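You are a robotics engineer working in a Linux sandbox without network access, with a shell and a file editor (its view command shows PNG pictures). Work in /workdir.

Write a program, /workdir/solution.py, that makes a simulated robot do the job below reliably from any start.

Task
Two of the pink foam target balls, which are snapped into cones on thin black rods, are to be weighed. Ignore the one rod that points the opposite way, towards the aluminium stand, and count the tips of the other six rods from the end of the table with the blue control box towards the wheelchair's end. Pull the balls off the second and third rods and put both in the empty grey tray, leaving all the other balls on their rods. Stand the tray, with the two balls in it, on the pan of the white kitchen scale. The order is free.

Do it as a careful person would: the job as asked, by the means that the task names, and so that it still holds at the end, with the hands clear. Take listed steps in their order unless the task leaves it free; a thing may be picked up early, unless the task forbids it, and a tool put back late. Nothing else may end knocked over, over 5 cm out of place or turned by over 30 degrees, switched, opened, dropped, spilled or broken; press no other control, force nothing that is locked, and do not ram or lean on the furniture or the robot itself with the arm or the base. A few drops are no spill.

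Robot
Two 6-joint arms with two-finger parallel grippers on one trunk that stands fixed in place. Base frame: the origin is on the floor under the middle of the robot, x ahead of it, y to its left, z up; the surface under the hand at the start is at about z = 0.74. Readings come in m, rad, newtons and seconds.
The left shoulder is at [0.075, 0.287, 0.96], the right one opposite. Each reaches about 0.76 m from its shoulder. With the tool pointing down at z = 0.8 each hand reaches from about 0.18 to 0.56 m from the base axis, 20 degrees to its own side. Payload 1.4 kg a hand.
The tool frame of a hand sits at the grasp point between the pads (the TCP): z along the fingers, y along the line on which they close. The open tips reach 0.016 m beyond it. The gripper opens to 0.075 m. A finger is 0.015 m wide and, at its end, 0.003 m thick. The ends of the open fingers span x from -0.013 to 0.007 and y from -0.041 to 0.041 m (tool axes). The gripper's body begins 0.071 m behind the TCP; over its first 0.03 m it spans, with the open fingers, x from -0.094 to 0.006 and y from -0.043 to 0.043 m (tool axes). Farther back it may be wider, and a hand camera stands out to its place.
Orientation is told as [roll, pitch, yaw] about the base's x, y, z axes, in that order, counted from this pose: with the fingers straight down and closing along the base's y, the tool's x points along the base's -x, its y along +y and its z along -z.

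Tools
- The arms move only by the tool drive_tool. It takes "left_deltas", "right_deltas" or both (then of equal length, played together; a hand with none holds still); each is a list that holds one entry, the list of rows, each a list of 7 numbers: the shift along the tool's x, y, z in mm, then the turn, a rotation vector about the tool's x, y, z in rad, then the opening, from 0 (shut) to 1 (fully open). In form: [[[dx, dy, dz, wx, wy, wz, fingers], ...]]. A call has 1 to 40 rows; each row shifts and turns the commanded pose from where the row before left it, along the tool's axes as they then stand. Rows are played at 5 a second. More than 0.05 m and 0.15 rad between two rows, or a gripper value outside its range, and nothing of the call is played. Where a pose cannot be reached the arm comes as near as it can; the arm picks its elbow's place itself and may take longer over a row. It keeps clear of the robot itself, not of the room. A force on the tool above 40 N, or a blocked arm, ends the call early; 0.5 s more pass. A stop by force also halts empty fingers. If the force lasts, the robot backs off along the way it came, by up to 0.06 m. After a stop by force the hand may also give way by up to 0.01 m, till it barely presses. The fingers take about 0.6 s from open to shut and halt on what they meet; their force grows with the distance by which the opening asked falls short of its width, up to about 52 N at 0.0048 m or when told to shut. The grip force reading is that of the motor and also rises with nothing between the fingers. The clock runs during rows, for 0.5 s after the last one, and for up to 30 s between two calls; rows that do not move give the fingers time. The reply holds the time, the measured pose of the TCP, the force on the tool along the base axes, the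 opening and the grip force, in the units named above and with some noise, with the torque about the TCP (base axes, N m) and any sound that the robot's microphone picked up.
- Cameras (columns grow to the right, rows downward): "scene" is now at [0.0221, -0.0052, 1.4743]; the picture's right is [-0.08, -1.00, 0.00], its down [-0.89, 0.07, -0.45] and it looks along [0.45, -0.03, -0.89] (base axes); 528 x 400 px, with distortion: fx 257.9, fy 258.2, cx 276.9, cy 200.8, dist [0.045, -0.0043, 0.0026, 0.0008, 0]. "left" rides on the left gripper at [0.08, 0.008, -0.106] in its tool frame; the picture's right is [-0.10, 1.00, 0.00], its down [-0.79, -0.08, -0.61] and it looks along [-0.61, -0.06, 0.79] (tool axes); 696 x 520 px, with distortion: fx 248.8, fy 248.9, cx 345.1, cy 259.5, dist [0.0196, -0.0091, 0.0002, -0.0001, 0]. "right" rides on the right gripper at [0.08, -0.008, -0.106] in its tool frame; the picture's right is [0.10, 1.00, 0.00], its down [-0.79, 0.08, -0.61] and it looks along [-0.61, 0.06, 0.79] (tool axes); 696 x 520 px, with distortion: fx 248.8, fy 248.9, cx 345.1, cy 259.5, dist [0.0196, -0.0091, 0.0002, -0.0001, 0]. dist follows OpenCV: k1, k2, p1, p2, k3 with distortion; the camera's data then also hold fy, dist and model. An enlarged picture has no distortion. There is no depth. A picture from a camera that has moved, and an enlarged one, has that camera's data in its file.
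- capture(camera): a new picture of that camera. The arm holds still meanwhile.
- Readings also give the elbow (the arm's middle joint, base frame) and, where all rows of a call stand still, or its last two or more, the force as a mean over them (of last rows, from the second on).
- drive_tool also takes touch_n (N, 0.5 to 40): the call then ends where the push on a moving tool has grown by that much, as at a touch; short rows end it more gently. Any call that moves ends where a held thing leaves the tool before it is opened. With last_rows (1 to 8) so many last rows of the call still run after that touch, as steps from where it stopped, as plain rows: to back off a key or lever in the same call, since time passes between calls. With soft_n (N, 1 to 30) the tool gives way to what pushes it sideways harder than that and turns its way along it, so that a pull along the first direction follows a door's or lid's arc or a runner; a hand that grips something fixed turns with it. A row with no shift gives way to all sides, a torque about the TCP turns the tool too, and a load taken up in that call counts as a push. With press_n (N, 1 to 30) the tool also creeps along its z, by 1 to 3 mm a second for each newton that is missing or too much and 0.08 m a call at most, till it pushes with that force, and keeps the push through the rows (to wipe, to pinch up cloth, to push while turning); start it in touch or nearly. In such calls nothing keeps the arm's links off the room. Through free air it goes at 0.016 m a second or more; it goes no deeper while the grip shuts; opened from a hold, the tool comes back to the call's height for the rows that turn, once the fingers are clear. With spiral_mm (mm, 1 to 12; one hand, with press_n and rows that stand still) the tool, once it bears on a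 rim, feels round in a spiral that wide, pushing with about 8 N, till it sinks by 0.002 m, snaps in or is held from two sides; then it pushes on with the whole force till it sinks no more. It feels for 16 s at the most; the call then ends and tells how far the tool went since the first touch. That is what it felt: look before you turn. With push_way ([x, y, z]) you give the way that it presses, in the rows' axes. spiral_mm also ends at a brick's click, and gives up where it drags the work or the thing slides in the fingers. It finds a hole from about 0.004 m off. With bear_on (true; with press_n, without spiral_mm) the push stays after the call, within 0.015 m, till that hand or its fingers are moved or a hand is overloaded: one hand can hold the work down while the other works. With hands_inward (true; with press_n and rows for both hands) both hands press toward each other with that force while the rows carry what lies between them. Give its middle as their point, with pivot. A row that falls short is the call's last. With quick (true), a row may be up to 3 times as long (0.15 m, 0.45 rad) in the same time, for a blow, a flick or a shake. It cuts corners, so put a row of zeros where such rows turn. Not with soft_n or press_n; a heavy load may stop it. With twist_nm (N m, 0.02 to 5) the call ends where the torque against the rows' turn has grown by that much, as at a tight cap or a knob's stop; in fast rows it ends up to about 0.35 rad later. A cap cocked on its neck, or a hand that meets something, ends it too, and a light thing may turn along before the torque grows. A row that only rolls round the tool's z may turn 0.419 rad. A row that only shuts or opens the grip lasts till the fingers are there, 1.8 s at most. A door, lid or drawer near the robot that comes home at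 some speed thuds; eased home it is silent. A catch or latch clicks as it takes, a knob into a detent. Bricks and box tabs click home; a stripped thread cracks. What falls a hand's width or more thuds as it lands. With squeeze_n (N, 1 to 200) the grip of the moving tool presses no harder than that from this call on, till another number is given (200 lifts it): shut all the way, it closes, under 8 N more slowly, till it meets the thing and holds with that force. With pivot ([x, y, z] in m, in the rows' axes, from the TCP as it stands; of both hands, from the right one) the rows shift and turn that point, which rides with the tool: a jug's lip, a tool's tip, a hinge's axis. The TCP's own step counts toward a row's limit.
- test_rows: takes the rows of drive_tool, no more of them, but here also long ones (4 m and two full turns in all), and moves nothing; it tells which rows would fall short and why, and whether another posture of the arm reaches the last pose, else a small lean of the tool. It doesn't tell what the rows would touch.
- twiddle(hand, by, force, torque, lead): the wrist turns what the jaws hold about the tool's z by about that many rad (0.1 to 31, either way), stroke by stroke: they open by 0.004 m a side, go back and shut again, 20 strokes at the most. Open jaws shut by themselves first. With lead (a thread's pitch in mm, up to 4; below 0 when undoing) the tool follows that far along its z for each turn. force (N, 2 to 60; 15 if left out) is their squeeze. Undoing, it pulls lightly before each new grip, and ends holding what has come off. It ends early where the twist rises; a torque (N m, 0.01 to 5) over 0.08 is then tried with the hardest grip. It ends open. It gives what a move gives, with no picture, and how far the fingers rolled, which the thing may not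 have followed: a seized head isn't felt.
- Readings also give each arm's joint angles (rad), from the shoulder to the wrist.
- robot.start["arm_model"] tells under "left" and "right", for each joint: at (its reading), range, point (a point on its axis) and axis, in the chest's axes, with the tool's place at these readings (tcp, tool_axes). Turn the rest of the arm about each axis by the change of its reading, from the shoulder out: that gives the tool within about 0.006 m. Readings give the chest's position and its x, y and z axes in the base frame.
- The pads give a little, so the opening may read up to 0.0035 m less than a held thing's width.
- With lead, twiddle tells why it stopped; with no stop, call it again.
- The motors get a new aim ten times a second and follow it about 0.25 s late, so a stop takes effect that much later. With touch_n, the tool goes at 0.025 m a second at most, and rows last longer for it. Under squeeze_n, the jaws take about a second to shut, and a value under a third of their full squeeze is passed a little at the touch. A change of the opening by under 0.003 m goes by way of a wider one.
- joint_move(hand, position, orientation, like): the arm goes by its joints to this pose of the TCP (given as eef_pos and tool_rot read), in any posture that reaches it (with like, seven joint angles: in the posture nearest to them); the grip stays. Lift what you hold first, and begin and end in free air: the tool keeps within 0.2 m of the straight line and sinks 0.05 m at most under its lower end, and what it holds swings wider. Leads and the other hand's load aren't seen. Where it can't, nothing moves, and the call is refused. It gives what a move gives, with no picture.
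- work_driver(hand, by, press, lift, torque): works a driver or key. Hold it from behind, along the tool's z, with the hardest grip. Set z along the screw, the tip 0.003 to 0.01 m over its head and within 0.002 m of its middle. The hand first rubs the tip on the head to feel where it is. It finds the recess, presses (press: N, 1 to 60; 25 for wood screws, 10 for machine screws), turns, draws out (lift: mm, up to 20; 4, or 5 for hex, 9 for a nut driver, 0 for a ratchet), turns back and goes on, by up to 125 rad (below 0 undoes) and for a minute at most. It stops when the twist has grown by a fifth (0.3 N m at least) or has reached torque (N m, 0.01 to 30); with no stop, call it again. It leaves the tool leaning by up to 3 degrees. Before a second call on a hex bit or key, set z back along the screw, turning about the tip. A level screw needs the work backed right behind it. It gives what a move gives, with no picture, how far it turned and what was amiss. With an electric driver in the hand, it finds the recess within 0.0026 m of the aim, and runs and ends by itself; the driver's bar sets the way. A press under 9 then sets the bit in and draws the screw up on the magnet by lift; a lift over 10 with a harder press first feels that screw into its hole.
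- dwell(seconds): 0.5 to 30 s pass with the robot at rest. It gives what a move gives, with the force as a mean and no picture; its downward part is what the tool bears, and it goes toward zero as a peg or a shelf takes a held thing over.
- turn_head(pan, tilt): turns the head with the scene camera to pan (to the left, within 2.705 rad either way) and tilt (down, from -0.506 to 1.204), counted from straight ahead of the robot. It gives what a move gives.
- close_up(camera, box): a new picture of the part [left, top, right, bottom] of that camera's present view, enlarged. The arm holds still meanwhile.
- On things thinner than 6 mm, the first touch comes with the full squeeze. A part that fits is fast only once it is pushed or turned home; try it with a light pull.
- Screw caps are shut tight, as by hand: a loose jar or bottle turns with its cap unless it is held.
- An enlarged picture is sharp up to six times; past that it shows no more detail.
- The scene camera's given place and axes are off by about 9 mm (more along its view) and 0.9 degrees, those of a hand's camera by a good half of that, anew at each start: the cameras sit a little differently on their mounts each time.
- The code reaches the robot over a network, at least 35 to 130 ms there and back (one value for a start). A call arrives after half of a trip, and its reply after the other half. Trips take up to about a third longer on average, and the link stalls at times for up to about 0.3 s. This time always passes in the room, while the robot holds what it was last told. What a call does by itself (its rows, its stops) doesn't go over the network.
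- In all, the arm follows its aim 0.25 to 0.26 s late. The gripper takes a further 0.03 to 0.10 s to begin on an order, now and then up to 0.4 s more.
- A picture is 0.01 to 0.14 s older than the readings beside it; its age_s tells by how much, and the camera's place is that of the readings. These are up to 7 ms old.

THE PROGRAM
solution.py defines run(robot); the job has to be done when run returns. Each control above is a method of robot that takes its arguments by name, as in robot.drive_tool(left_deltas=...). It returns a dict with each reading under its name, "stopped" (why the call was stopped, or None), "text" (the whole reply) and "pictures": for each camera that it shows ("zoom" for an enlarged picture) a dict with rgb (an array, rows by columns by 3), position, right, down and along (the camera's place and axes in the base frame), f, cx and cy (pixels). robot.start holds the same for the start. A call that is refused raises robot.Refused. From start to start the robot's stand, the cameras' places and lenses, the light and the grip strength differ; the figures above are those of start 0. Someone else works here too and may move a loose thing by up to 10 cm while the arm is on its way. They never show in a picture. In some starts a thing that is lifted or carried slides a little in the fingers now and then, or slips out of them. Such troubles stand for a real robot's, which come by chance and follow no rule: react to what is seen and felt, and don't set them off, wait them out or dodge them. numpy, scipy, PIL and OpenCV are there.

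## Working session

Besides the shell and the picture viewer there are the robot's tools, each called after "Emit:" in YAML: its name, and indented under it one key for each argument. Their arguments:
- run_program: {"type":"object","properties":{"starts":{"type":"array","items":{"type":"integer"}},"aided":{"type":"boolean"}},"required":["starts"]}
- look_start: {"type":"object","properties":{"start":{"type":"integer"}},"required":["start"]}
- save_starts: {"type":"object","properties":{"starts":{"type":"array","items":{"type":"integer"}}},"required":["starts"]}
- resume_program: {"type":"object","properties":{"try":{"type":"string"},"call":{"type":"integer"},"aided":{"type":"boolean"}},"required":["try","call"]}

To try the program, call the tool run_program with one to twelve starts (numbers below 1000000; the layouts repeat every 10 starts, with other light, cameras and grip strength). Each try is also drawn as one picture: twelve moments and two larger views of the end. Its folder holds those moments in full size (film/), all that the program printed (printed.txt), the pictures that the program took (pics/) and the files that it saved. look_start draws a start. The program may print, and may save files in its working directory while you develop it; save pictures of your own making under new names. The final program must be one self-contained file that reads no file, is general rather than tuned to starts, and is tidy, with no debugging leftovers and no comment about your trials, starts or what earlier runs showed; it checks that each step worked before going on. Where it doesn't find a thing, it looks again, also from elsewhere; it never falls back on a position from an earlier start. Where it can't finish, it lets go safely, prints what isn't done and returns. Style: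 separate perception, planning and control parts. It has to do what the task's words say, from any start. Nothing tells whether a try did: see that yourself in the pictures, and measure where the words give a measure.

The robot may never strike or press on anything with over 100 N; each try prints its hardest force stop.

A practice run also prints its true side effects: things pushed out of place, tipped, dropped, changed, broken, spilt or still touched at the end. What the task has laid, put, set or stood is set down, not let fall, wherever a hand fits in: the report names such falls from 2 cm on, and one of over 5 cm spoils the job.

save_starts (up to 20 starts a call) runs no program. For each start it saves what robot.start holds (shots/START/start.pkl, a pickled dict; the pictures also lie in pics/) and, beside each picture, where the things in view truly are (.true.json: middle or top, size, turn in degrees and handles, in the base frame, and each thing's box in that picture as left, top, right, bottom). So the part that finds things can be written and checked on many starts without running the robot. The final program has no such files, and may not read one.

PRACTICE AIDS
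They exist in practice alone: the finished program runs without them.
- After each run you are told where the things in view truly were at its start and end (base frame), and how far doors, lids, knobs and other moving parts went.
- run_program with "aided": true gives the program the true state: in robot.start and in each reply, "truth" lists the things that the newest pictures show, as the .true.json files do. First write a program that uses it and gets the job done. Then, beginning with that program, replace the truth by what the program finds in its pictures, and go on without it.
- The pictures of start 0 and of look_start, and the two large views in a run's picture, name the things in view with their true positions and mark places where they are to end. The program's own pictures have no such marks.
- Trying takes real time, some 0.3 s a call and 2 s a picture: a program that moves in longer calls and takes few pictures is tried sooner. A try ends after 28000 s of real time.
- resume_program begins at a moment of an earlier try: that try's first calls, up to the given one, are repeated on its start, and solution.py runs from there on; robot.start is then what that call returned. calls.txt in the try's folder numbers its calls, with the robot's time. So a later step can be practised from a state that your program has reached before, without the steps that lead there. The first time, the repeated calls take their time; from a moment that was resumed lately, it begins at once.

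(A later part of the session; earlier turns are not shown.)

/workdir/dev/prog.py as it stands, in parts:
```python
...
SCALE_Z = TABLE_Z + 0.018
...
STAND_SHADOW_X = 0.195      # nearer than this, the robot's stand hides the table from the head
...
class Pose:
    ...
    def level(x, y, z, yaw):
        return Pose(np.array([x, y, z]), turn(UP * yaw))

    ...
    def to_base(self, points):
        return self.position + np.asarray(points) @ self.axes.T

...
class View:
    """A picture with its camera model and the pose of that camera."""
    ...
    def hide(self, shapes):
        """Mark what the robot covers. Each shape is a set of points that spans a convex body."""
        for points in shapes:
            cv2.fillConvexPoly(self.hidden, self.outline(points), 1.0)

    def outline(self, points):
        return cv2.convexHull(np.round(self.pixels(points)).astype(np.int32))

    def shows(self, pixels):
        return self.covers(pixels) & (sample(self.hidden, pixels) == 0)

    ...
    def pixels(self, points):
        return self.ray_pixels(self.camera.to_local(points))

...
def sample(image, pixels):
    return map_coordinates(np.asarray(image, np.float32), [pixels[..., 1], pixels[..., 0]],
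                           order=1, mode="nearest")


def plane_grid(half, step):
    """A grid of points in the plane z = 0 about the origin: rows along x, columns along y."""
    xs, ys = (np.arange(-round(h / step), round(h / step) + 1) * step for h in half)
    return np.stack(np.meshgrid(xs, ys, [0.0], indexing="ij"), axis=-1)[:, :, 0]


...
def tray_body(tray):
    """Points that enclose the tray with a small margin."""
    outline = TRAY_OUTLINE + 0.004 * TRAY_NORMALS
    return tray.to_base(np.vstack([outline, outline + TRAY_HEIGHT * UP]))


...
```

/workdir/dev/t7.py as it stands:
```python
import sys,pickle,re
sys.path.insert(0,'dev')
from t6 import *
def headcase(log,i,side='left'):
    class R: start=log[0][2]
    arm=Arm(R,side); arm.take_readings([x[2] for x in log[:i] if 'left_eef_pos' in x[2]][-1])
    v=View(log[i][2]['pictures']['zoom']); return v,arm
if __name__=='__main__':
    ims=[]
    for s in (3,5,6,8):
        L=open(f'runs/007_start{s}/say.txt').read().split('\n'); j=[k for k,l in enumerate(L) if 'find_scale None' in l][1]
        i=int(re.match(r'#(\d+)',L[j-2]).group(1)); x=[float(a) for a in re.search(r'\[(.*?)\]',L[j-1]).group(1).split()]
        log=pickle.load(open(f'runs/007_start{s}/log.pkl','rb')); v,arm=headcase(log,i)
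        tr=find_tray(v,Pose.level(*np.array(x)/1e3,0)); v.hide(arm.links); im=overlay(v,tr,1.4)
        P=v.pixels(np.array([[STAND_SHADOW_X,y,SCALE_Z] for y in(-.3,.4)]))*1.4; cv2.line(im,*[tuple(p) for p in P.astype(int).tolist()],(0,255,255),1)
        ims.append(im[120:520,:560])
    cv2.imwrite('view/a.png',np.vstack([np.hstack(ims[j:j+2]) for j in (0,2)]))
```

```bash
cd /workdir && cat src/5_job.py; cat dev/build.py dev/trace.py dev/ev.py
```

```text
# ======================================================================================
# The job
# ======================================================================================

ROUNDS = 14
HEAD_STATIONS = ((0.0, 0.95), (0.12, 1.05), (-0.12, 0.85), (0.3, 0.8), (-0.3, 1.0))
BALL_SQUEEZE, BALL_WIDTHS = 25, (0.012, 0.064)
WALL_SQUEEZE, WALL_WIDTHS = 200, (0.001, 0.007)


class TrayTracker:
    """Follows the tray with a hand's camera and keeps a planned tool pose tied to it."""

    def __init__(self, head, arm, scene, plan):
        self.head, self.arm, self.scene, self.plan = head, arm, scene, plan
        self.planned_for = None
        self.tool_in_tray = None

    def locate(self):
        view = self.arm.look()
        tray = find_tray(view, self.scene.tray, from_hand=True)
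        if tray is None:
            return self.locate_from_head(), False
        if self.scene.tray_lies_flat:
            tray = self.arm.level_by(tray)
            view.camera = self.arm.camera
        self.scene = self.scene.with_tray(tray, balls_near_hand(view))
        if self.planned_for is None or not tray.is_near(self.planned_for, 0.02, 0.15):
            self.planned_for = tray
            self.tool_in_tray = tray.inverse() @ self.plan(self.scene)
        return tray @ self.tool_in_tray, True

    def locate_from_head(self):
        tray = find_tray(self.head.look_at(*WORK_AREA), self.scene.tray)
        if tray is None:
            raise Setback("the tray is out of sight")
        self.scene, self.planned_for = self.scene.with_tray(tray), None
        return self.plan(self.scene)


class Job:
    def __init__(self, robot):
        self.head = Head(robot)
        self.arms = {side: Arm(robot, side) for side in SHOULDERS}
        self.rods = None
        self.scene = None

    def run(self):
        """Work until the job is done. Gives what is left undone, in words."""
        for round_number in range(ROUNDS + 1):
            try:
                self.clear_hands()
                self.survey()
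                if round_number == ROUNDS or not self.take_next_step():
                    break
            except Setback as setback:
                print(f"Setback: {setback}.")
        return self.undone()

    def take_next_step(self):
        scene = self.scene
        if len(scene.balls_in_tray) < len(WANTED_RODS):
            if not scene.balls_to_fetch:
                return False
            self.fetch_ball(*scene.balls_to_fetch[0])
        elif not scene.tray_on_pan:
            self.stand_tray_on_scale()
        else:
            return False
        return True

    def undone(self):
        if self.scene is None:
            return ["the rods, the tray and the scale were not all found"]
        checks = {"the two balls are not both in the tray":
                  len(self.scene.balls_in_tray) == len(WANTED_RODS),
                  "the tray does not stand on the pan": self.scene.tray_on_pan,
                  "another ball is not on its rod": self.scene.other_balls_seated}
        return [fault for fault, passed in checks.items() if not passed]

    def clear_hands(self):
        for arm in self.arms.values():
            arm.retreat()

    # ---- Looking

    def survey(self):
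        """Find all things, from further head poses as long as something is missing."""
        found = None
        for station in HEAD_STATIONS:
            overview = self.head.overview(*station)
            self.rods = self.rods or self.find_rods(overview)
            found = (self.rods and self.find_scene(overview)) or found
            if found and found.other_balls_seated and len(WANTED_RODS) == (
                    len(found.balls_in_tray) + len(found.balls_to_fetch)):
                break
        if not found:
            raise Setback("the rods, the tray or the scale cannot be seen")
        self.scene = found

    def find_rods(self, overview):
        rods = []
        for number, seat in enumerate(find_row_of_tips(overview) or [], start=1):
            heading = None
            if number in WANTED_RODS:
                view = self.head.look_at(seat + [0.18, 0.0, 0.0], (0.24, 0.2))
                heading = find_rod_heading(view, seat)
                if heading is None:
                    return None
            rods.append(Rod(seat, heading))
        return rods

    def find_scene(self, overview):
        view = self.head.look_at(*WORK_AREA)
        tray = find_tray(view)
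        last_scale = self.scene.scale if self.scene else None
        scale = tray and find_scale(view, [tray, tray.at_height(SCALE_Z)], last_scale)
        if not scale:
            return None
        if over_scale(scale, tray.position):
            tray = fit_tray(view, tray.at_height(SCALE_Z))[0]
            scale = find_scale(view, [tray], scale) or scale

        scene = Scene(tray, scale, self.rods, [])
        farthest = max(rod.seat[0] for rod in self.rods) + 0.15
        for picture in (view, overview):
            for disc in discs_at_table(picture):
                ball = picture.on_plane(disc.ray, BALL_Z)
                if scene.in_tray(ball):
                    ball = picture.on_plane(disc.ray, tray.position[2] + TRAY_FLOOR + BALL_RADIUS)
                elif over_scale(scale, ball):
                    ball = picture.on_plane(disc.ray, SCALE_Z + BALL_RADIUS)
                if ball[0] < farthest and nearest(scene.balls, ball, BALL_RADIUS) is None:
                    scene.balls.append(ball)
        return scene

    @staticmethod
    def sight_ball(arm, expected, within):
        for _ in range(3):
            ball = nearest(balls_near_hand(arm.look()), expected, within)
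            if ball is not None:
                return ball
            arm.guide(arm.pose.shifted(-0.015 * arm.pose.axes[:, 2]), tolerance=0.006)
        raise Setback("the ball is not where it was seen")

    def measure_eye(self, arm, ball):
        """Find the camera's place on the hand from both fingertips, seen in front of a ball."""
        axes, rays = arm.pose.axes, []
        for tip in FINGERTIPS:
            backdrop = tip + 0.075 * unit(tip - arm.mount.position)
            for _ in range(3):
                arm.guide(Pose(ball - axes @ backdrop, axes), 2 * CAREFUL, tolerance=0.006)
                view = arm.look(at=tip)
                discs = sorted(find_discs(view), key=lambda disc: -disc.radius)
                ray = find_fingertip(view, discs[0]) if discs else None
                if ray is not None:
                    rays.append(arm.mount.axes @ ray)
                    break
                ball = self.sight_ball(arm, ball, 0.04)
                backdrop = backdrop + [-0.006, 0.0, 0.0]
            else:
                raise Setback("a fingertip does not show")
        eye, miss = crossing_point(FINGERTIPS, np.array(rays))
        if miss > 0.002 or norm(eye - arm.mount.position) > 0.025:
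            raise Setback("the fingertips do not show where they should")
        arm.eye = eye

    # ---- Balls

    def fetch_ball(self, ball, rod):
        side, axes = plan_pick(self.scene, ball, rod)
        arm, scene = self.arms[side], self.scene.without(ball)
        self.grasp_ball(arm, ball, axes)
        grasp_z = arm.pose.position[2]
        if rod:
            arm.pull(-level_direction(rod.heading))
        release = plan_release(scene, side)
        arm.lift(grasp_z + ball_carry_lift(scene, ball, release.position) - arm.pose.position[2])

        tracker = TrayTracker(self.head, arm, scene, lambda seen: plan_release(seen, side))
        release = release.shifted((grasp_z - ball[2]) * UP)
        hover = arm.load.carry_z - release.position[2]
        arm.home_in(release, UP, ((hover, 0.01), (0.0, 0.005)), tracker.locate)
        arm.release(RELEASE_OPENING)

    def grasp_ball(self, arm, ball, axes):
        arm.move(Pose(ball - axes @ [-0.03, 0.0, 0.15], axes), FULL_OPENING)
        ball = self.sight_ball(arm, ball, 0.06)
        if arm.eye is None:
            self.measure_eye(arm, ball)

        def locate():
            nonlocal ball
            ball = self.sight_ball(arm, ball, 0.04)
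            return grasp_pose(ball, axes), True

        stages = ((0.065, 0.012), (0.03, 0.005), (0.0, 0.0045))
        arm.home_in(grasp_pose(ball, axes), -axes[:, 2], stages, locate)
        arm.grip(BALL_SQUEEZE, BALL_WIDTHS)

    # ---- Tray

    def stand_tray_on_scale(self):
        measured = [side for side, arm in self.arms.items() if arm.eye is not None]
        side, pinch = plan_pinch(self.scene, measured)
        arm = self.arms[side]
        arm.move(pinch.shifted(0.1 * UP), PINCH_OPENING)
        tracker = TrayTracker(self.head, arm, self.scene, lambda seen: plan_pinch(seen, [side])[1])
        arm.home_in(pinch, UP, ((0.07, 0.015), (0.033, 0.005), (0.0, 0.0045)), tracker.locate)
        tray = tracker.scene.tray
        height_error = tray.position[2] - self.scene.tray.position[2]
        arm.grip(WALL_SQUEEZE, WALL_WIDTHS)
        held = arm.pose.inverse() @ tray

        arm.lift(SCALE_Z + CARRY_CLEARANCE + 0.003 - self.scene.tray.position[2])
        tray = self.carry_over_pan(arm, held, height_error)
        arm.lower(arm.pose.position[2] - (tray.position[2] - height_error - SCALE_Z))
        arm.release(PINCH_OPENING)

    def carry_over_pan(self, arm, held, height_error):
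        """Bring the tray level over the pan. Gives its pose there, as the hand sees it.

        The hand's camera tells how the tray hangs in the fingers, the head where it is
        against the scale. height_error is by how much the hand sees things too high.
        """
        scene, carry_z = self.scene, SCALE_Z + CARRY_CLEARANCE + 0.003 + height_error
        for _ in range(10):
            tray = find_tray(arm.look(), arm.pose @ held, from_hand=True)
            if tray is None:
                raise Setback("the tray does not show in the hand")
            held = arm.pose.inverse() @ tray
            if abs(box_distance(held.inverse().position, TRAY_HALF)) > 0.01 or tray.tilt > 0.3:
                raise Setback("the tray has slid in the fingers")

            view = self.head.look_at(*WORK_AREA)
            seen = find_tray(view, tray.shifted(-height_error * UP))
            view.hide(arm.links)
            scale = seen and find_scale(view, [seen], scene.scale)
            scale_seen = bool(scale) and scale.is_near(self.scene.scale, 0.13, 0.6)
            scene = replace(scene, tray=seen or tray, scale=scale if scale_seen else scene.scale)
            if scale_seen and scene.tray.at_height(SCALE_Z).is_near(scene.tray_goal, 0.005, 0.06):
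                return tray

            stop = next_tray_stop(scene)
            shifted = tray.position + stop.position - scene.tray.position
            goal = Pose.level(*shifted[:2], carry_z, tray.yaw + wrap(stop.yaw - scene.tray.yaw))
            if reach_slack(arm.side, goal @ held.inverse()) < -0.01:
                raise Setback("the pan is out of this hand's reach")
            arm.guide(goal @ held.inverse(), tolerance=0.003)
        raise Setback("the tray could not be centred over the pan")


def run(robot):
    undone = Job(robot).run()
    print("Not done: " + "; ".join(undone) + "." if undone else "Done.")
import sys,glob
s=''.join(open(f).read().rstrip('\n')+'\n\n\n' for f in sorted(glob.glob('/workdir/src/[1-5]_*.py'))).rstrip('\n')+'\n'
open('/workdir/dev/prog.py','w').write(s)
if len(sys.argv)>1: s+='\n\n'+''.join(open(f'/workdir/dev/{n}.py').read() for n in sys.argv[1:])
open('/workdir/solution.py','w').write(s)
import pickle as _pk, traceback as _tb
np.set_printoptions(precision=1, suppress=True, linewidth=220)
_LOG = []
def _say(*a):
    with open('say.txt', 'a') as f: print(*a, file=f)
def _f(p):
    if isinstance(p, Pose):
        if p.axes[2, 2] > 0: return f"{p.position*1000} yaw {np.degrees(p.yaw):.1f} tilt {np.degrees(p.tilt):.1f}"
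        return f"{p.position*1000} rpy {np.degrees(Rotation.from_matrix(p.axes@FINGERS_DOWN).as_euler('xyz'))}"
    if isinstance(p, np.ndarray): return str(p*1000) if p.ndim == 1 else 'M'
    if isinstance(p, (list, tuple)): return '(' + ', '.join(_f(x) for x in p) + ')'
    if isinstance(p, float): return f'{p:.3f}'
    return str(p)[:60]
class _Spy:
    def __init__(s, r):
        s._r = r; s.start = r.start; s.Refused = r.Refused; _LOG.append(('start', {}, r.start)); s.known = {}
    def __getattr__(s, name):
        def call(**k):
            o = getattr(s._r, name)(**k); _LOG.append((name, k, o)); n = len(_LOG) - 1
            if name == 'drive_tool':
                h = 'left' if 'left_deltas' in k else 'right'
                _say(f"#{n} t={o['time']} {h[0]} {np.array(o[h+'_eef_pos'])*1000} rot {np.degrees(o[h+'_tool_rot'])} F {np.array(o[h+'_ft_force'])} w {o[h+'_width']*1000:.1f} g {o[h+'_grip_force']}", o['stopped'] or '', o.get('heard', ''))
            elif name != 'turn_head':
                out = []
                for t in o.get('truth', []):
                    c = t.get('centre')
                    if t['name'] in ('ball tray', 'kitchen scale', 'foam ball') and c:
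                        key = (t['name'], tuple(c), t.get('yaw') if t['name'] != 'foam ball' else 0, t.get('tilt') if t['name'] != 'foam ball' else 0)
                        if key not in s.known: s.known[key] = 1; out.append(key)
                _say(f"#{n} {name} {k['camera']}", out or '')
            return o
        return call
def _wrap(name, owner=None):
    fn = getattr(owner, name) if owner else globals()[name]
    def w(*a, **k):
        try: r = fn(*a, **k)
        except Exception as e:
            _say('   !', name, repr(e)); raise
        if name == 'find_tray' and r: _say('   find_tray', _f(r), 'agree %.2f' % fit_tray(a[0], r, k.get('from_hand', False), (0.003,))[1])
        elif name == 'find_scene': _say('   scene', r and (_f(r.tray), _f(r.scale), _f(r.balls), len(r.balls_in_tray), r.tray_on_pan))
        elif name == 'measure_eye': _say('   eye', _f(a[1].eye))
        else: _say('  ', name, _f(r))
        return r
    if owner: setattr(owner, name, staticmethod(w) if name == 'sight_ball' else w)
    else: globals()[name] = w
for _n in ('find_tray', 'find_scale', 'plan_pick', 'plan_release', 'plan_pinch', 'find_rod_heading'): _wrap(_n)
for _n in ('find_scene', 'sight_ball', 'measure_eye', 'fetch_ball', 'stand_tray_on_scale'): _wrap(_n, Job)
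for _n in ('grip', 'pull', 'lift', 'lower', 'release', 'home_in', 'put_back'): _wrap(_n, Arm)
_run = run
def run(robot):
    try: _run(_Spy(robot))
    finally: _pk.dump(_LOG, open('log.pkl', 'wb'))
# summary of dev runs: python dev/ev.py 007
import sys,glob,pickle,re,numpy as np
for d in sorted(glob.glob(f'runs/{sys.argv[1]}_start*')):
    pr=open(d+'/printed.txt').read().strip().replace('\n',' | ')[:400]
    s=open(d+'/say.txt').read()
    ag=[float(x) for x in re.findall(r'agree ([\d.]+)',s)]
    print(d[5:],'minagree',min(ag),'trayNone',s.count('find_tray None'),'scaleNone',s.count('find_scale None'),'|',pr)
```

```bash
cd /workdir && python dev/ev.py 007; cat dev/t8.py dev/t9.py; ls runs/007_start3 runs/007_start3/pics | head -80
```

```text
007_start3 minagree 0.58 trayNone 0 scaleNone 72 | Setback: the tray could not be centred over the pan. | Setback: the tray could not be centred over the pan. | Setback: the tray could not be centred over the pan. | Setback: the right arm stopped: stopped in row 1 (right hand): the force on the tool passed its limit at 40 N (the readings are from after the stop); the commanded pose is now the measured one. | Setback: the tray could not be centred 
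007_start4 minagree 0.51 trayNone 0 scaleNone 0 | Setback: the left arm stopped: stopped in row 6 (left hand): the held thing left the tool; the commanded pose is now the measured one. | Done.
007_start5 minagree 0.51 trayNone 0 scaleNone 92 | Setback: the tray could not be centred over the pan. | Setback: the tray could not be centred over the pan. | Setback: the tray could not be centred over the pan. | Setback: the left arm stopped: stopped in row 1 (left hand): the force on the tool passed its limit at 40 N (the readings are from after the stop); the commanded pose is now the measured one. | Setback: the tray could not be centred ov
007_start6 minagree 0.64 trayNone 0 scaleNone 72 | Setback: the tray could not be centred over the pan. | Setback: the tray could not be centred over the pan. | Setback: the tray could not be centred over the pan. | Setback: the tray could not be centred over the pan. | Setback: the tray could not be centred over the pan. | Setback: the tray could not be centred over the pan. | Setback: the tray could not be centred over the pan. | Setback: the tr
007_start7 minagree 0.59 trayNone 0 scaleNone 0 | Done.
007_start8 minagree 0.52 trayNone 0 scaleNone 21 | Setback: the tray could not be centred over the pan. | Setback: the right hand lost its load. | Setback: the right arm stopped: stopped in row 2 (right hand): the held thing left the tool; the commanded pose is now the measured one. | Setback: the pan is out of this hand's reach. | Setback: the pan is out of this hand's reach. | Setback: the tray could not be centred over the pan. | Setback: the r
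import sys,pickle,re,glob,os
sys.path.insert(0,'dev')
from t7 import *
# collect head cases (close-up, arm masks, tray guess, truth) from dev runs
def cases(run,maxper=10):
    out=[]
    for d in sorted(glob.glob(f'runs/{run}_start*')):
        L=open(d+'/say.txt').read().split('\n'); log=pickle.load(open(d+'/log.pkl','rb')); n=0; first=None
        class R: start=log[0][2]
        for j,l in enumerate(L):
            if 'close_up scene' in l and 'find_tray [' in L[j+1]:
                i=int(re.match(r'#(\d+)',l).group(1)); last=[x[2] for x in log[:i] if 'left_eef_pos' in x[2]][-1]
                x=np.array([float(a) for a in re.search(r'\[(.*?)\]',L[j+1]).group(1).split()])/1e3; yaw=float(re.search(r'yaw (\S+)',L[j+1]).group(1))
                arms=[Arm(R,s) for s in SHOULDERS]; [a.take_readings(last) for a in arms]
                links=[k for a in arms if a.pose.position[2]<.9 for k in a.links]
                tru={t['name']:t for t in log[i][2].get('truth',[]) if 'centre' in t}
                out.append(dict(run=d[5:],i=i,pic=log[i][2]['pictures']['zoom'],links=links,tray=(*x,np.radians(yaw)),truth=tru)); n+=1
                if n>=maxper: break
    return out
if __name__=='__main__': pickle.dump(cases(sys.argv[1]),open(f'dev/cases{sys.argv[1]}.pkl','wb'))
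import sys,pickle,time
sys.path.insert(0,'dev')
import prog; from prog import *
np.set_printoptions(precision=1,suppress=True,linewidth=170)
src=open('dev/prog.py').read()
if len(sys.argv)>2: exec(src[src.index('def find_scale'):src.index('# ---- Calibration')].replace("    if expected is not None:\n        kept = fit(expected)\n","    print('   white',white,'table',table,'best',scale.position*1e3,round(score),round(possible))\n    if expected is not None:\n        kept = fit(expected); print('   kept',kept[0].position*1e3,round(kept[1]),round(kept[2]))\n"))
first={}
for c in pickle.load(open(f'dev/cases{sys.argv[1]}.pkl','rb')):
    if len(sys.argv)>2 and c['run'] in first and c['i'] not in (125,126,127): continue
    v=View(c['pic']); v.hide(c['links']); tr=Pose.level(*c['tray']); t=time.time()
    s=find_scale(v,[tr],first.get(c['run'])); new=c['run'] not in first; first.setdefault(c['run'],s)
    if new: print('\n'+c['run'],end=': ')
    print(s and f"{(s.position-first[c['run']].position)[:2]*1e3}{np.degrees(s.yaw):.0f}",end=' ')
runs/007_start3:
calls.txt
film
film.png
log.pkl
pics
printed.txt
say.txt
solution.py

runs/007_start3/pics:
000_left.json
000_left.png
000_right.json
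000_right.png
000_scene.json
000_scene.png
004_scene.json
004_scene.png
005_zoom.json
005_zoom.png
006_zoom.json
006_zoom.png
007_zoom.json
007_zoom.png
010_left.json
010_left.png
013_left.json
013_left.png
014_zoom.json
014_zoom.png
018_left.json
018_left.png
019_zoom.json
019_zoom.png
022_left.json
022_left.png
028_left.json
028_left.png
035_left.json
035_left.png
039_left.json
039_left.png
054_left.json
054_left.png
057_left.json
057_left.png
060_left.json
060_left.png
068_scene.json
068_scene.png
069_zoom.json
069_zoom.png
072_right.json
072_right.png
075_right.json
075_right.png
076_zoom.json
076_zoom.png
079_right.json
079_right.png
080_zoom.json
080_zoom.png
084_right.json
084_right.png
086_right.json
086_right.png
090_right.json
090_right.png
092_right.json
092_right.png
110_right.json
110_right.png
114_right.json
114_right.png
121_scene.json
121_scene.png
122_zoom.json
122_zoom.png
125_right.json
```

```bash
cd /workdir && cut -c1-210 runs/007_start4/say.txt | sed -n '95,260p'
```

```text
#68 t=74.7 r [ 560.1 -161.4  822.7] rot [  0.  -32.   14.9] F [-7.8 -3.2  0.9] w 74.9 g 0.0  
#69 capture right 
   sight_ball [ 605.6 -145.   762.9]
#70 t=75.8 r [ 570.8 -154.6  817.9] rot [ -0.1 -31.5  14.6] F [-7.1 -2.8  1.6] w 74.9 g 0.1  
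#71 capture right 
   sight_ball [ 606.3 -144.9  763.7]
#72 t=77.3 r [ 585.9 -150.   787.1] rot [ -0.1 -30.7  14.6] F [-6.6 -2.5  1.6] w 74.9 g 0.1  
#73 t=78.0 r [ 589.9 -148.5  789.5] rot [  0.1 -31.6  14.2] F [ 0.9 -0.5  0. ] w 74.9 g 0.1  
#74 capture right 
   sight_ball [ 608.9 -143.7  765. ]
#75 t=79.6 r [ 604.8 -144.2  762.9] rot [  0.2 -31.3  14.2] F [-10.3  -4.1   1.8] w 74.9 g 0.1  
#76 capture right 
   sight_ball [ 611.7 -142.3  764.9]
#77 t=80.5 r [ 611.8 -142.3  765. ] rot [  0.1 -32.1  14.4] F [-7.  -2.1  1.9] w 74.9 g 0.1  
#78 t=81.3 r [ 611.4 -142.7  763.7] rot [  0.3 -31.8  14.4] F [-4.3 -0.5  0.3] w 74.9 g 0.0  
#79 capture right 
   sight_ball [ 611.7 -143.2  765.4]
   home_in None
#80 t=85.3 r [ 610.6 -142.1  763.2] rot [  0.2 -31.6  14.7] F [-10.6  -3.6   1.2] w 30.8 g 18.8  
#81 t=86.1 r [ 610.6 -142.2  763.3] rot [  0.2 -31.5  14.7] F [-9.5 -2.1  1.7] w 29.4 g 23.0  
#82 t=86.8 r [ 610.8 -142.4  763.3] rot [  0.2 -31.5  14.7] F [-6.  -3.1  1.5] w 29.0 g 21.2  
   grip None
#83 t=89.0 r [ 589.6 -148.5  755.6] rot [  0.  -31.2  14.7] F [ 6.   1.1 -3.4] w 29.0 g 21.1  pop
   pull None
   plan_release [ 374.5 -172.1  776.7] rpy [ 0.  -8.6 30.1]
#84 t=90.8 r [ 585.5 -150.   804.3] rot [  0.  -30.2  14.7] F [-0.1  0.1 -2.6] w 29.0 g 21.1  
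#85 t=91.6 r [ 588.5 -149.1  810.4] rot [  0.  -30.4  14.7] F [ 0.5  0.1 -1.8] w 29.0 g 20.8  
   lift None
#86 t=93.4 r [ 537.7 -153.8  815.3] rot [ -0.6 -25.6  18.4] F [ 7.6  2.1 -1.7] w 29.0 g 20.7  
#87 t=95.2 r [ 482.5 -161.   813.1] rot [ -1.  -19.7  22.6] F [ 3.4  0.1 -1.6] w 29.0 g 20.8  
#88 t=96.9 r [ 429.1 -165.9  813.7] rot [ -0.4 -14.3  26.4] F [-0.5 -0.2 -0.8] w 29.0 g 21.5  
#89 t=98.7 r [ 373.8 -170.5  813.1] rot [-0.1 -8.5 30.1] F [ 4.7  2.  -1.9] w 29.0 g 21.3  
#90 capture right [('foam ball', (0.374, -0.167, 0.816), 0, 0)]
   find_tray [ 346.  -137.5  736.5] yaw 2.9 tilt 3.9 agree 1.00
   plan_release [ 374.5 -174.3  773.3] rpy [ 0.  -8.6 29.8]
#91 t=99.7 r [ 374.7 -173.3  822.9] rot [-0.6 -5.8 30.1] F [-4.1 -2.   0.3] w 29.0 g 21.6  
#92 t=100.5 r [ 373.9 -173.9  819. ] rot [-0.4 -4.9 30.1] F [-1.5 -0.3  1. ] w 29.0 g 21.5  
#93 capture right [('foam ball', (0.374, -0.169, 0.821), 0, 0)]
   find_tray [ 349.6 -134.6  737.5] yaw 2.9 tilt 0.3 agree 0.99
#94 t=102.2 r [ 376.5 -173.2  776.4] rot [-0.5 -4.7 30. ] F [-0.1  0.   1.4] w 29.0 g 21.3  
#95 t=103.1 r [ 374.8 -173.3  774.4] rot [-0.5 -4.6 29.8] F [-3.  -1.3  2.1] w 29.0 g 21.3  
#96 capture right [('foam ball', (0.375, -0.169, 0.777), 0, 0)]
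   find_tray [ 350.  -135.1  737.4] yaw 2.9 tilt 0.1 agree 1.00
   home_in None
#97 t=104.4 r [ 374.9 -173.8  774.1] rot [-0.5 -4.6 29.8] F [-0.7  0.1  1.3] w 72.4 g 0.1  
   release None
   fetch_ball None
#98 t=105.6 r [ 370.3 -175.1  814.1] rot [-0.3 -3.3 29.9] F [ 0.5  0.8 -1.5] w 72.4 g 0.0  
#99 t=106.8 r [ 374.1 -174.9  867. ] rot [-0.4 -4.  29.8] F [-2.1 -1.  -2.9] w 72.4 g 0.1  
#100 t=109.5 r [ 248.8 -416.9  998.2] rot [-0.2  4.1 -0.1] F [-3.5  3.  -3. ] w 74.9 g 0.0  
#102 capture scene [('foam ball', (0.375, -0.169, 0.776), 0, 0)]
#103 close_up scene 
   find_tray [ 351.7 -130.   740. ] yaw -0.1 tilt 0.0 agree 0.66
   find_scale [328.9 175.4 758. ] yaw 0.1 tilt 0.0
   scene ('[ 351.7 -130.   740. ] yaw -0.1 tilt 0.0', '[328.9 175.4 758. ] yaw 0.1 tilt 0.0', '([323.8 -88.7 775.1], [ 378.1 -173.6  775.1], [ 572.7 -345.   772. ], [ 589.3 -445.5  772. ], [754.4 172.2 772. ], 
   plan_pinch (left, [348.9 -22.  770. ] rpy [-0.  -0.  -0.1])
#104 t=117.0 l [348.7 -20.8 871.5] rot [-1.8  2.   0. ] F [-7.7  7.1 -1.3] w 30.8 g 0.2  
#105 t=118.3 l [350.4 -23.6 843.7] rot [-2.   1.7  0. ] F [0.5 0.7 0.6] w 30.8 g 0.0  
#106 capture left 
   find_tray [ 346.6 -120.8  737.7] yaw -0.7 tilt 2.2 agree 0.99
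   plan_pinch (left, [346.3 -16.6 771.2] rpy [ 0.   0.  -0.7])
#107 t=119.9 l [345.3 -17.2 804.7] rot [ 0.2  3.7 -0.2] F [ 0.8 -1.2  2.1] w 30.8 g 0.1  
#108 capture left 
   find_tray [ 348.1 -125.1  742.2] yaw -0.7 tilt 0.6 agree 0.99
#109 t=121.4 l [345.8 -17.1 771.9] rot [ 0.7  4.1 -0.2] F [-3.5  2.   1.4] w 30.8 g 0.1  
#110 capture left 
   find_tray [ 348.7 -125.1  743.3] yaw -0.7 tilt 0.5 agree 0.97
   home_in None
#111 t=122.6 l [346.3 -18.1 771.1] rot [ 0.5  3.9 -0.2] F [-2.8  2.5  1.3] w 2.4 g 58.6  
#112 t=123.4 l [346.3 -18.1 771.1] rot [ 0.5  3.9 -0.2] F [-3.6  1.9  0.2] w 2.4 g 58.9  
   grip None
#113 t=124.8 l [342.2  -9.8 789.1] rot [2.7 5.4 0.1] F [ 6.3 -5.5 -4.1] w 2.4 g 59.3  
#114 t=125.8 l [345.9 -14.3 801.5] rot [ 1.7  4.1 -0.2] F [ 4.7 -4.2 -3.6] w 2.4 g 59.1  
#115 t=126.6 l [345.7 -15.9 805. ] rot [ 1.2  4.  -0.3] F [-0.9  0.2 -3.9] w 2.4 g 59.1  
   lift None
#116 capture left [('ball tray', (0.349, -0.128, 0.787), -1.0, 2), ('foam ball', (0.322, -0.084, 0.806), 0, 0), ('foam ball', (0.373, -0.167, 0.805), 0, 0)]
   find_tray [ 346.9 -123.4  775.5] yaw -1.2 tilt 1.7 agree 0.98
#117 close_up scene 
   find_tray [ 349.5 -133.5  771.8] yaw -0.3 tilt 0.0 agree 0.61
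   find_scale [326.4 173.1 758. ] yaw 0.1 tilt 0.0
#118 t=131.4 l [346.8  30.1 813.7] rot [-0.4  3.  -0.4] F [-1.8  0.3  0.1] w 0.0 g 45.1 stopped in row 6 (left hand): the held thing left the tool; the commanded pose is now the measured one 
   ! stand_tray_on_scale Setback('the left arm stopped: stopped in row 6 (left hand): the held thing left the tool; the commanded pose is now the measured one')
#119 t=132.8 l [347.5  29.  866.6] rot [-0.6  3.4 -0.3] F [-1.1  0.3 -2.3] w 0.0 g 45.1  
#120 t=136.4 l [250.  418.2 999.2] rot [0.3 4.1 0.5] F [-4.9 -3.5 -4.2] w 74.5 g 0.1  
#122 capture scene [('ball tray', (0.347, -0.11, 0.757), 0.0, 0), ('foam ball', (0.371, -0.163, 0.776), 0, 0), ('foam ball', (0.321, -0.079, 0.775), 0, 0)]
#123 close_up scene 
   find_tray [ 348.8 -108.3  740. ] yaw -0.8 tilt 0.0 agree 0.68
   find_scale [328.9 175.4 758. ] yaw 0.1 tilt 0.0
   scene ('[ 348.8 -108.3  740. ] yaw -0.8 tilt 0.0', '[328.9 175.4 758. ] yaw 0.1 tilt 0.0', '([322.1 -80.9 775.1], [ 374.1 -167.3  775.1], [ 572.7 -345.   772. ], [ 589.3 -445.5  772. ], [754.4 172.2 772. ], 
   plan_pinch (left, [347.3  -0.2 770. ] rpy [ 0.  -0.  -0.8])
#124 t=143.8 l [349.5   1.2 872.8] rot [ 0.5  3.7 -0.4] F [-7.5  7.9 -2.4] w 30.4 g 0.0  
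#125 t=145.2 l [350.2  -1.1 844.8] rot [ 0.5  3.7 -0.4] F [ 2.1 -1.8  2.4] w 30.4 g 0.1  
#126 capture left 
   find_tray [ 346.8 -105.8  742.5] yaw -1.2 tilt 1.0 agree 0.97
   plan_pinch (left, [344.9   3.3 771.4] rpy [-0.  -0.  -1.3])
#127 t=146.7 l [345.4   1.7 805.8] rot [ 0.2  3.4 -0.6] F [ 0.1 -0.6  1.7] w 30.4 g 0.1  
#128 capture left 
   find_tray [ 344.6 -105.6  741.7] yaw -1.3 tilt 0.6 agree 0.99
#129 t=148.2 l [343.4   1.8 772.6] rot [ 0.4  4.1 -0.9] F [ 1.8 -0.4  2.4] w 30.4 g 0.0  
#130 capture left 
   find_tray [ 344.7 -106.2  743.7] yaw -1.3 tilt 0.4 agree 0.98
   home_in None
#131 t=149.4 l [343.9   1.6 772.7] rot [ 0.4  4.  -0.8] F [0.6 0.4 2.7] w 2.4 g 58.9  
#132 t=150.2 l [343.9   1.6 772.7] rot [ 0.4  4.  -0.7] F [1.5 0.8 1.8] w 2.4 g 59.0  
   grip None
#133 t=151.5 l [335.5   9.7 790.4] rot [ 2.4  6.2 -0.6] F [-2.6  1.2 -4.1] w 2.4 g 58.9  
#134 t=152.5 l [343.1   2.7 805.1] rot [ 0.9  4.4 -0.8] F [ 4.7 -2.7 -3. ] w 2.4 g 59.4  
   lift None
#135 capture left [('ball tray', (0.345, -0.109, 0.781), -1.0, 2), ('foam ball', (0.319, -0.078, 0.798), 0, 0), ('foam ball', (0.368, -0.162, 0.799), 0, 0)]
   find_tray [ 343.6 -104.7  768.1] yaw -1.6 tilt 2.0 agree 0.98
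#136 close_up scene 
   find_tray [ 346.1 -114.9  764.4] yaw -0.8 tilt 2.0 agree 0.58
   find_scale [326.4 173.2 758. ] yaw 0.2 tilt 0.0
#137 t=156.1 l [342.6  54.2 810. ] rot [ 0.7  4.8 -1.2] F [ 3.8 -3.5 -2.5] w 2.4 g 58.9  
#138 t=157.9 l [343.4 109.3 813.9] rot [ 0.4  5.3 -0.3] F [ 4.5 -3.  -3.1] w 2.4 g 58.5  
#139 t=159.7 l [343.5 163.1 815.3] rot [-0.5  5.7 -0.5] F [ 4.8 -2.4 -2.1] w 2.4 g 59.2  
#140 capture left [('ball tray', (0.345, 0.052, 0.794), -1.0, 1), ('foam ball', (0.32, 0.084, 0.812), 0, 0), ('foam ball', (0.369, -0.001, 0.812), 0, 0)]
   find_tray [344.9  51.5 777.6] yaw -1.5 tilt 2.3 agree 0.82
#141 close_up scene [('foam ball', (0.369, 0.0, 0.812), 0, 0)]
   find_tray [348.5  49.3 774. ] yaw -1.7 tilt 2.3 agree 0.70
   find_scale [326.1 177.3 758. ] yaw 1.0 tilt 0.0
#142 t=163.6 l [341.5 204.7 816.9] rot [-0.8  6.2  0.4] F [ 4.4 -1.3 -2.2] w 2.4 g 58.8  
#143 t=165.2 l [341.2 246.5 818.7] rot [-0.4  6.8  1.4] F [ 3.5 -0.3 -2.5] w 2.4 g 59.2  
#144 t=166.7 l [338.4 290.6 819. ] rot [0.1 7.6 2.1] F [ 2.7 -1.2 -1.9] w 2.4 g 59.1  
#145 capture left [('ball tray', (0.346, 0.182, 0.796), 2.0, 3), ('foam ball', (0.319, 0.213, 0.816), 0, 0), ('foam ball', (0.372, 0.131, 0.812), 0, 0)]
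   find_tray [343.4 182.7 783.8] yaw 1.4 tilt 2.4 agree 0.96
#146 close_up scene 
   find_tray [346.4 184.6 780.1] yaw 1.6 tilt 0.0 agree 0.67
   find_scale [326.4 175.  758. ] yaw 0.3 tilt 0.0
#147 t=169.7 l [339.4 285.5 814.3] rot [-0.3  5.9  1.3] F [ 3.6  0.6 -2.3] w 2.4 g 59.4  
#148 t=170.5 l [339.2 282.6 813.6] rot [-0.4  5.4  0.7] F [ 3.2  0.3 -3. ] w 2.4 g 59.3  
#149 capture left [('ball tray', (0.345, 0.176, 0.792), 1.0, 1), ('foam ball', (0.318, 0.207, 0.81), 0, 0), ('foam ball', (0.369, 0.124, 0.81), 0, 0)]
   find_tray [342.9 174.1 778.5] yaw 0.0 tilt 0.5 agree 1.00
#150 close_up scene 
   find_tray [347.7 177.9 774.8] yaw 0.5 tilt 0.5 agree 0.51
   find_scale [326.4 175.1 758. ] yaw 0.3 tilt 0.0
#151 t=173.6 l [340.3 282.4 812.2] rot [-0.4  5.   0.7] F [ 1.8  0.2 -1.6] w 2.4 g 59.1  
#152 t=174.6 l [341.1 282.5 810.6] rot [-0.5  4.6  0.7] F [ 0.9 -0.9  0.1] w 2.4 g 58.8  
#153 t=175.6 l [342.  282.6 808. ] rot [-0.5  4.2  0.7] F [0.7 0.8 0.7] w 2.4 g 59.4  
#154 t=176.6 l [342.7 282.5 804. ] rot [-0.5  4.2  0.7] F [0.8 0.3 0.3] w 2.4 g 58.9  
#155 t=177.5 l [343.  282.4 799.9] rot [-0.5  4.3  0.7] F [0.4 0.1 0.4] w 2.4 g 59.0  
#156 t=178.5 l [342.  280.9 797. ] rot [-1.   4.4  0.7] F [-0.7  0.3  0. ] w 2.4 g 59.0  
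#157 t=179.5 l [341.9 279.9 794.9] rot [-1.4  4.7  0.7] F [0.8 0.2 2.5] w 2.4 g 59.5  
#158 t=180.4 l [341.8 279.7 794.7] rot [-1.4  4.7  0.7] F [0.8 0.2 5. ] w 2.4 g 58.9  
#159 t=181.4 l [341.6 279.7 794.4] rot [-1.4  4.7  0.7] F [1.  0.9 6.7] w 2.4 g 59.2  
#160 t=182.6 l [341.4 279.7 794.7] rot [-1.4  4.8  0.6] F [-0.2  0.   2.8] w 2.4 g 58.9  
   lower None
#161 t=183.5 l [343.1 279.7 794.1] rot [-1.4  4.3  0.7] F [-0.4  0.4  1.8] w 29.7 g 0.0  
   release None
   stand_tray_on_scale None
#162 t=184.7 l [339.2 279.4 825.9] rot [-1.4  5.1  0.7] F [-0.1  0.7 -2.1] w 29.7 g 0.1  
#163 t=185.9 l [342.7 279.4 868.5] rot [-1.5  4.6  0.6] F [ 2.1  0.4 -2. ] w 29.7 g 0.0  
#164 t=188.2 l [251.3 419.5 996.4] rot [-0.2  4.6  0.4] F [2.3 3.  0.9] w 74.9 g 0.2  
#166 capture scene [('ball tray', (0.347, 0.172, 0.775), 1.0, 0), ('foam ball', (0.32, 0.203, 0.793), 0, 0), ('foam ball', (0.371, 0.12, 0.794), 0, 0)]
#167 close_up scene 
   find_tray [358.6 190.2 740. ] yaw 1.5 tilt 0.0 agree 0.66
   find_scale [326.4 175.2 758. ] yaw 0.3 tilt 0.0
   find_scale [326.4 175.2 758. ] yaw 0.3 tilt 0.0
   scene ('[349.6 181.2 758. ] yaw 1.7 tilt 0.0', '[326.4 175.2 758. ] yaw 0.3 tilt 0.0', '([319.2 210.4 793.1], [372.8 125.1 793.1], [ 572.7 -345.   772. ], [ 589.3 -445.5  772. ], [754.5 172.2 772. ], [ 769.3
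```

```bash
cd /workdir && python - <<'E'
import pickle,sys,cv2,numpy as np
C=pickle.load(open('dev/cases007.pkl','rb'))
print(len(C),[(c['run'],c['i']) for c in C])
sel=[c for c in C if c['run'] in('007_start3','007_start5','007_start6')]
ims=[]
for r in ('007_start3','007_start5','007_start6','007_start8'):
    cs=[c for c in C if c['run']==r]
    for c in (cs[0],cs[4],cs[6]):
        im=np.asarray(c['pic']['rgb'],np.float32)/255
        ims.append(cv2.resize((im**0.7*255).astype(np.uint8),(600,454))[:,:,::-1])
cv2.imwrite('dev/m.png',np.vstack([np.hstack(ims[i:i+3]) for i in range(0,12,3)]))
print(C[0]['pic']['rgb'].shape)
E
```

```text
58 [('007_start3', 7), ('007_start3', 59), ('007_start3', 104), ('007_start3', 117), ('007_start3', 122), ('007_start3', 127), ('007_start3', 130), ('007_start3', 133), ('007_start3', 136), ('007_start3', 139), ('007_start4', 7), ('007_start4', 56), ('007_start4', 103), ('007_start4', 117), ('007_start4', 123), ('007_start4', 136), ('007_start4', 141), ('007_start4', 146), ('007_start4', 150), ('007_start4', 167), ('007_start5', 7), ('007_start5', 57), ('007_start5', 104), ('007_start5', 121), ('007_start5', 126), ('007_start5', 131), ('007_start5', 135), ('007_start5', 138), ('007_start5', 141), ('007_start5', 144), ('007_start6', 7), ('007_start6', 52), ('007_start6', 96), ('007_start6', 112), ('007_start6', 117), ('007_start6', 122), ('007_start6', 125), ('007_start6', 131), ('007_start6', 134), ('007_start6', 140), ('007_start7', 7), ('007_start7', 63), ('007_start7', 108), ('007_start7', 125), ('007_start7', 130), ('007_start7', 135), ('007_start7', 139), ('007_start7', 158), ('007_start8', 7), ('007_start8', 57), ('007_start8', 102), ('007_start8', 116), ('007_start8', 121), ('007_start8', 126), ('007_start8', 132), ('007_start8',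 135), ('007_start8', 138), ('007_start8', 141)]
(399, 528, 3)
```

View /workdir/dev/m.png

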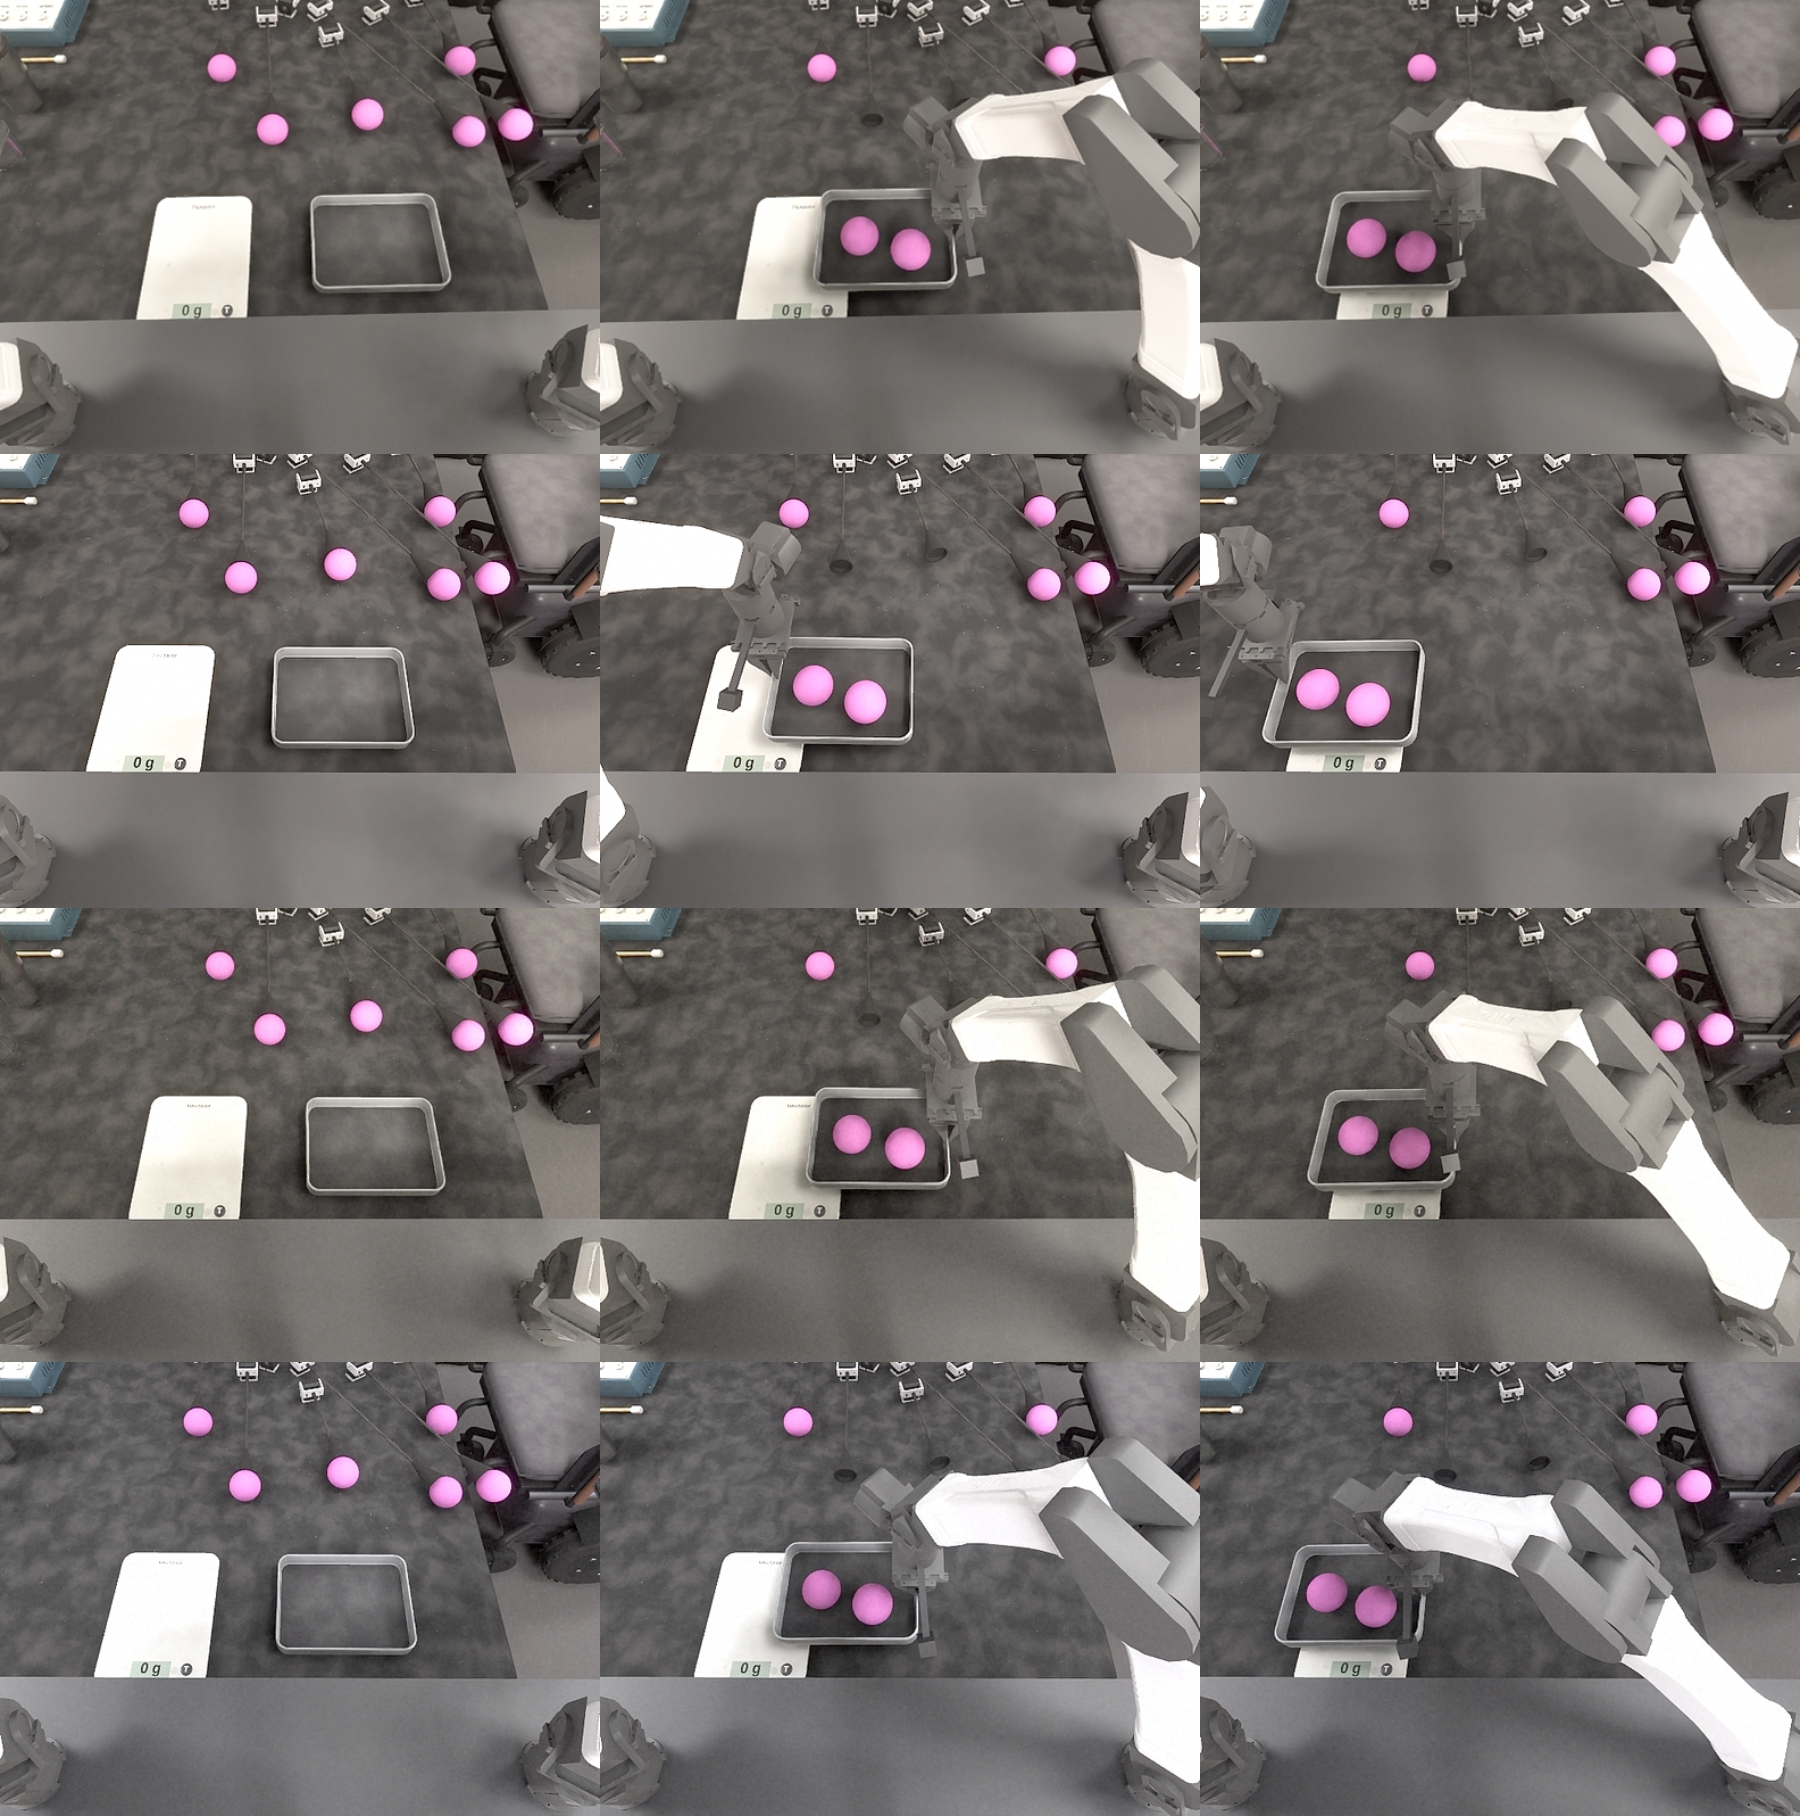

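```bash
cd /workdir && cat > dev/t10.py <<'E'
import sys,pickle
sys.path.insert(0,'dev')
from prog import *
C=pickle.load(open('dev/cases007.pkl','rb'))
ims=[]
for r in ('007_start3','007_start4','007_start5','007_start6','007_start7','007_start8'):
    cs=[c for c in C if c['run']==r]; row=[]
    for c in (cs[0],cs[4],cs[6],cs[-1]):
        view=View(c['pic']); view.hide(c['links']); tray=Pose.level(*c['tray'])
        frame=Pose.level(0.31,0.18,SCALE_Z,0); grid=frame.to_base(plane_grid((0.16,0.2),0.003)); pixels=view.pixels(grid)
        covered=np.zeros_like(view.hidden); cv2.fillConvexPoly(covered,view.outline(tray_body(tray)),1.0)
        seen=view.shows(pixels)&(sample(covered,pixels)==0)&(grid[...,0]>STAND_SHADOW_X)
        top=sample(view.brightness,pixels); table=np.median(top[seen])
        ratio=top/table
        im=cv2.applyColorMap(np.clip(ratio/6*255,0,255).astype(np.uint8),cv2.COLORMAP_JET); im[~seen]//=4
        im=cv2.resize(im[::-1,::-1],None,fx=3,fy=3,interpolation=cv2.INTER_NEAREST); cv2.putText(im,f'{table:.0f} max{ratio[seen].max():.1f}',(5,20),0,0.6,(255,255,255),2); row.append(im)
    ims.append(np.hstack(row))
cv2.imwrite('dev/m.png',np.vstack(ims))
E
python dev/t10.py
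```

```text
(no output)
```

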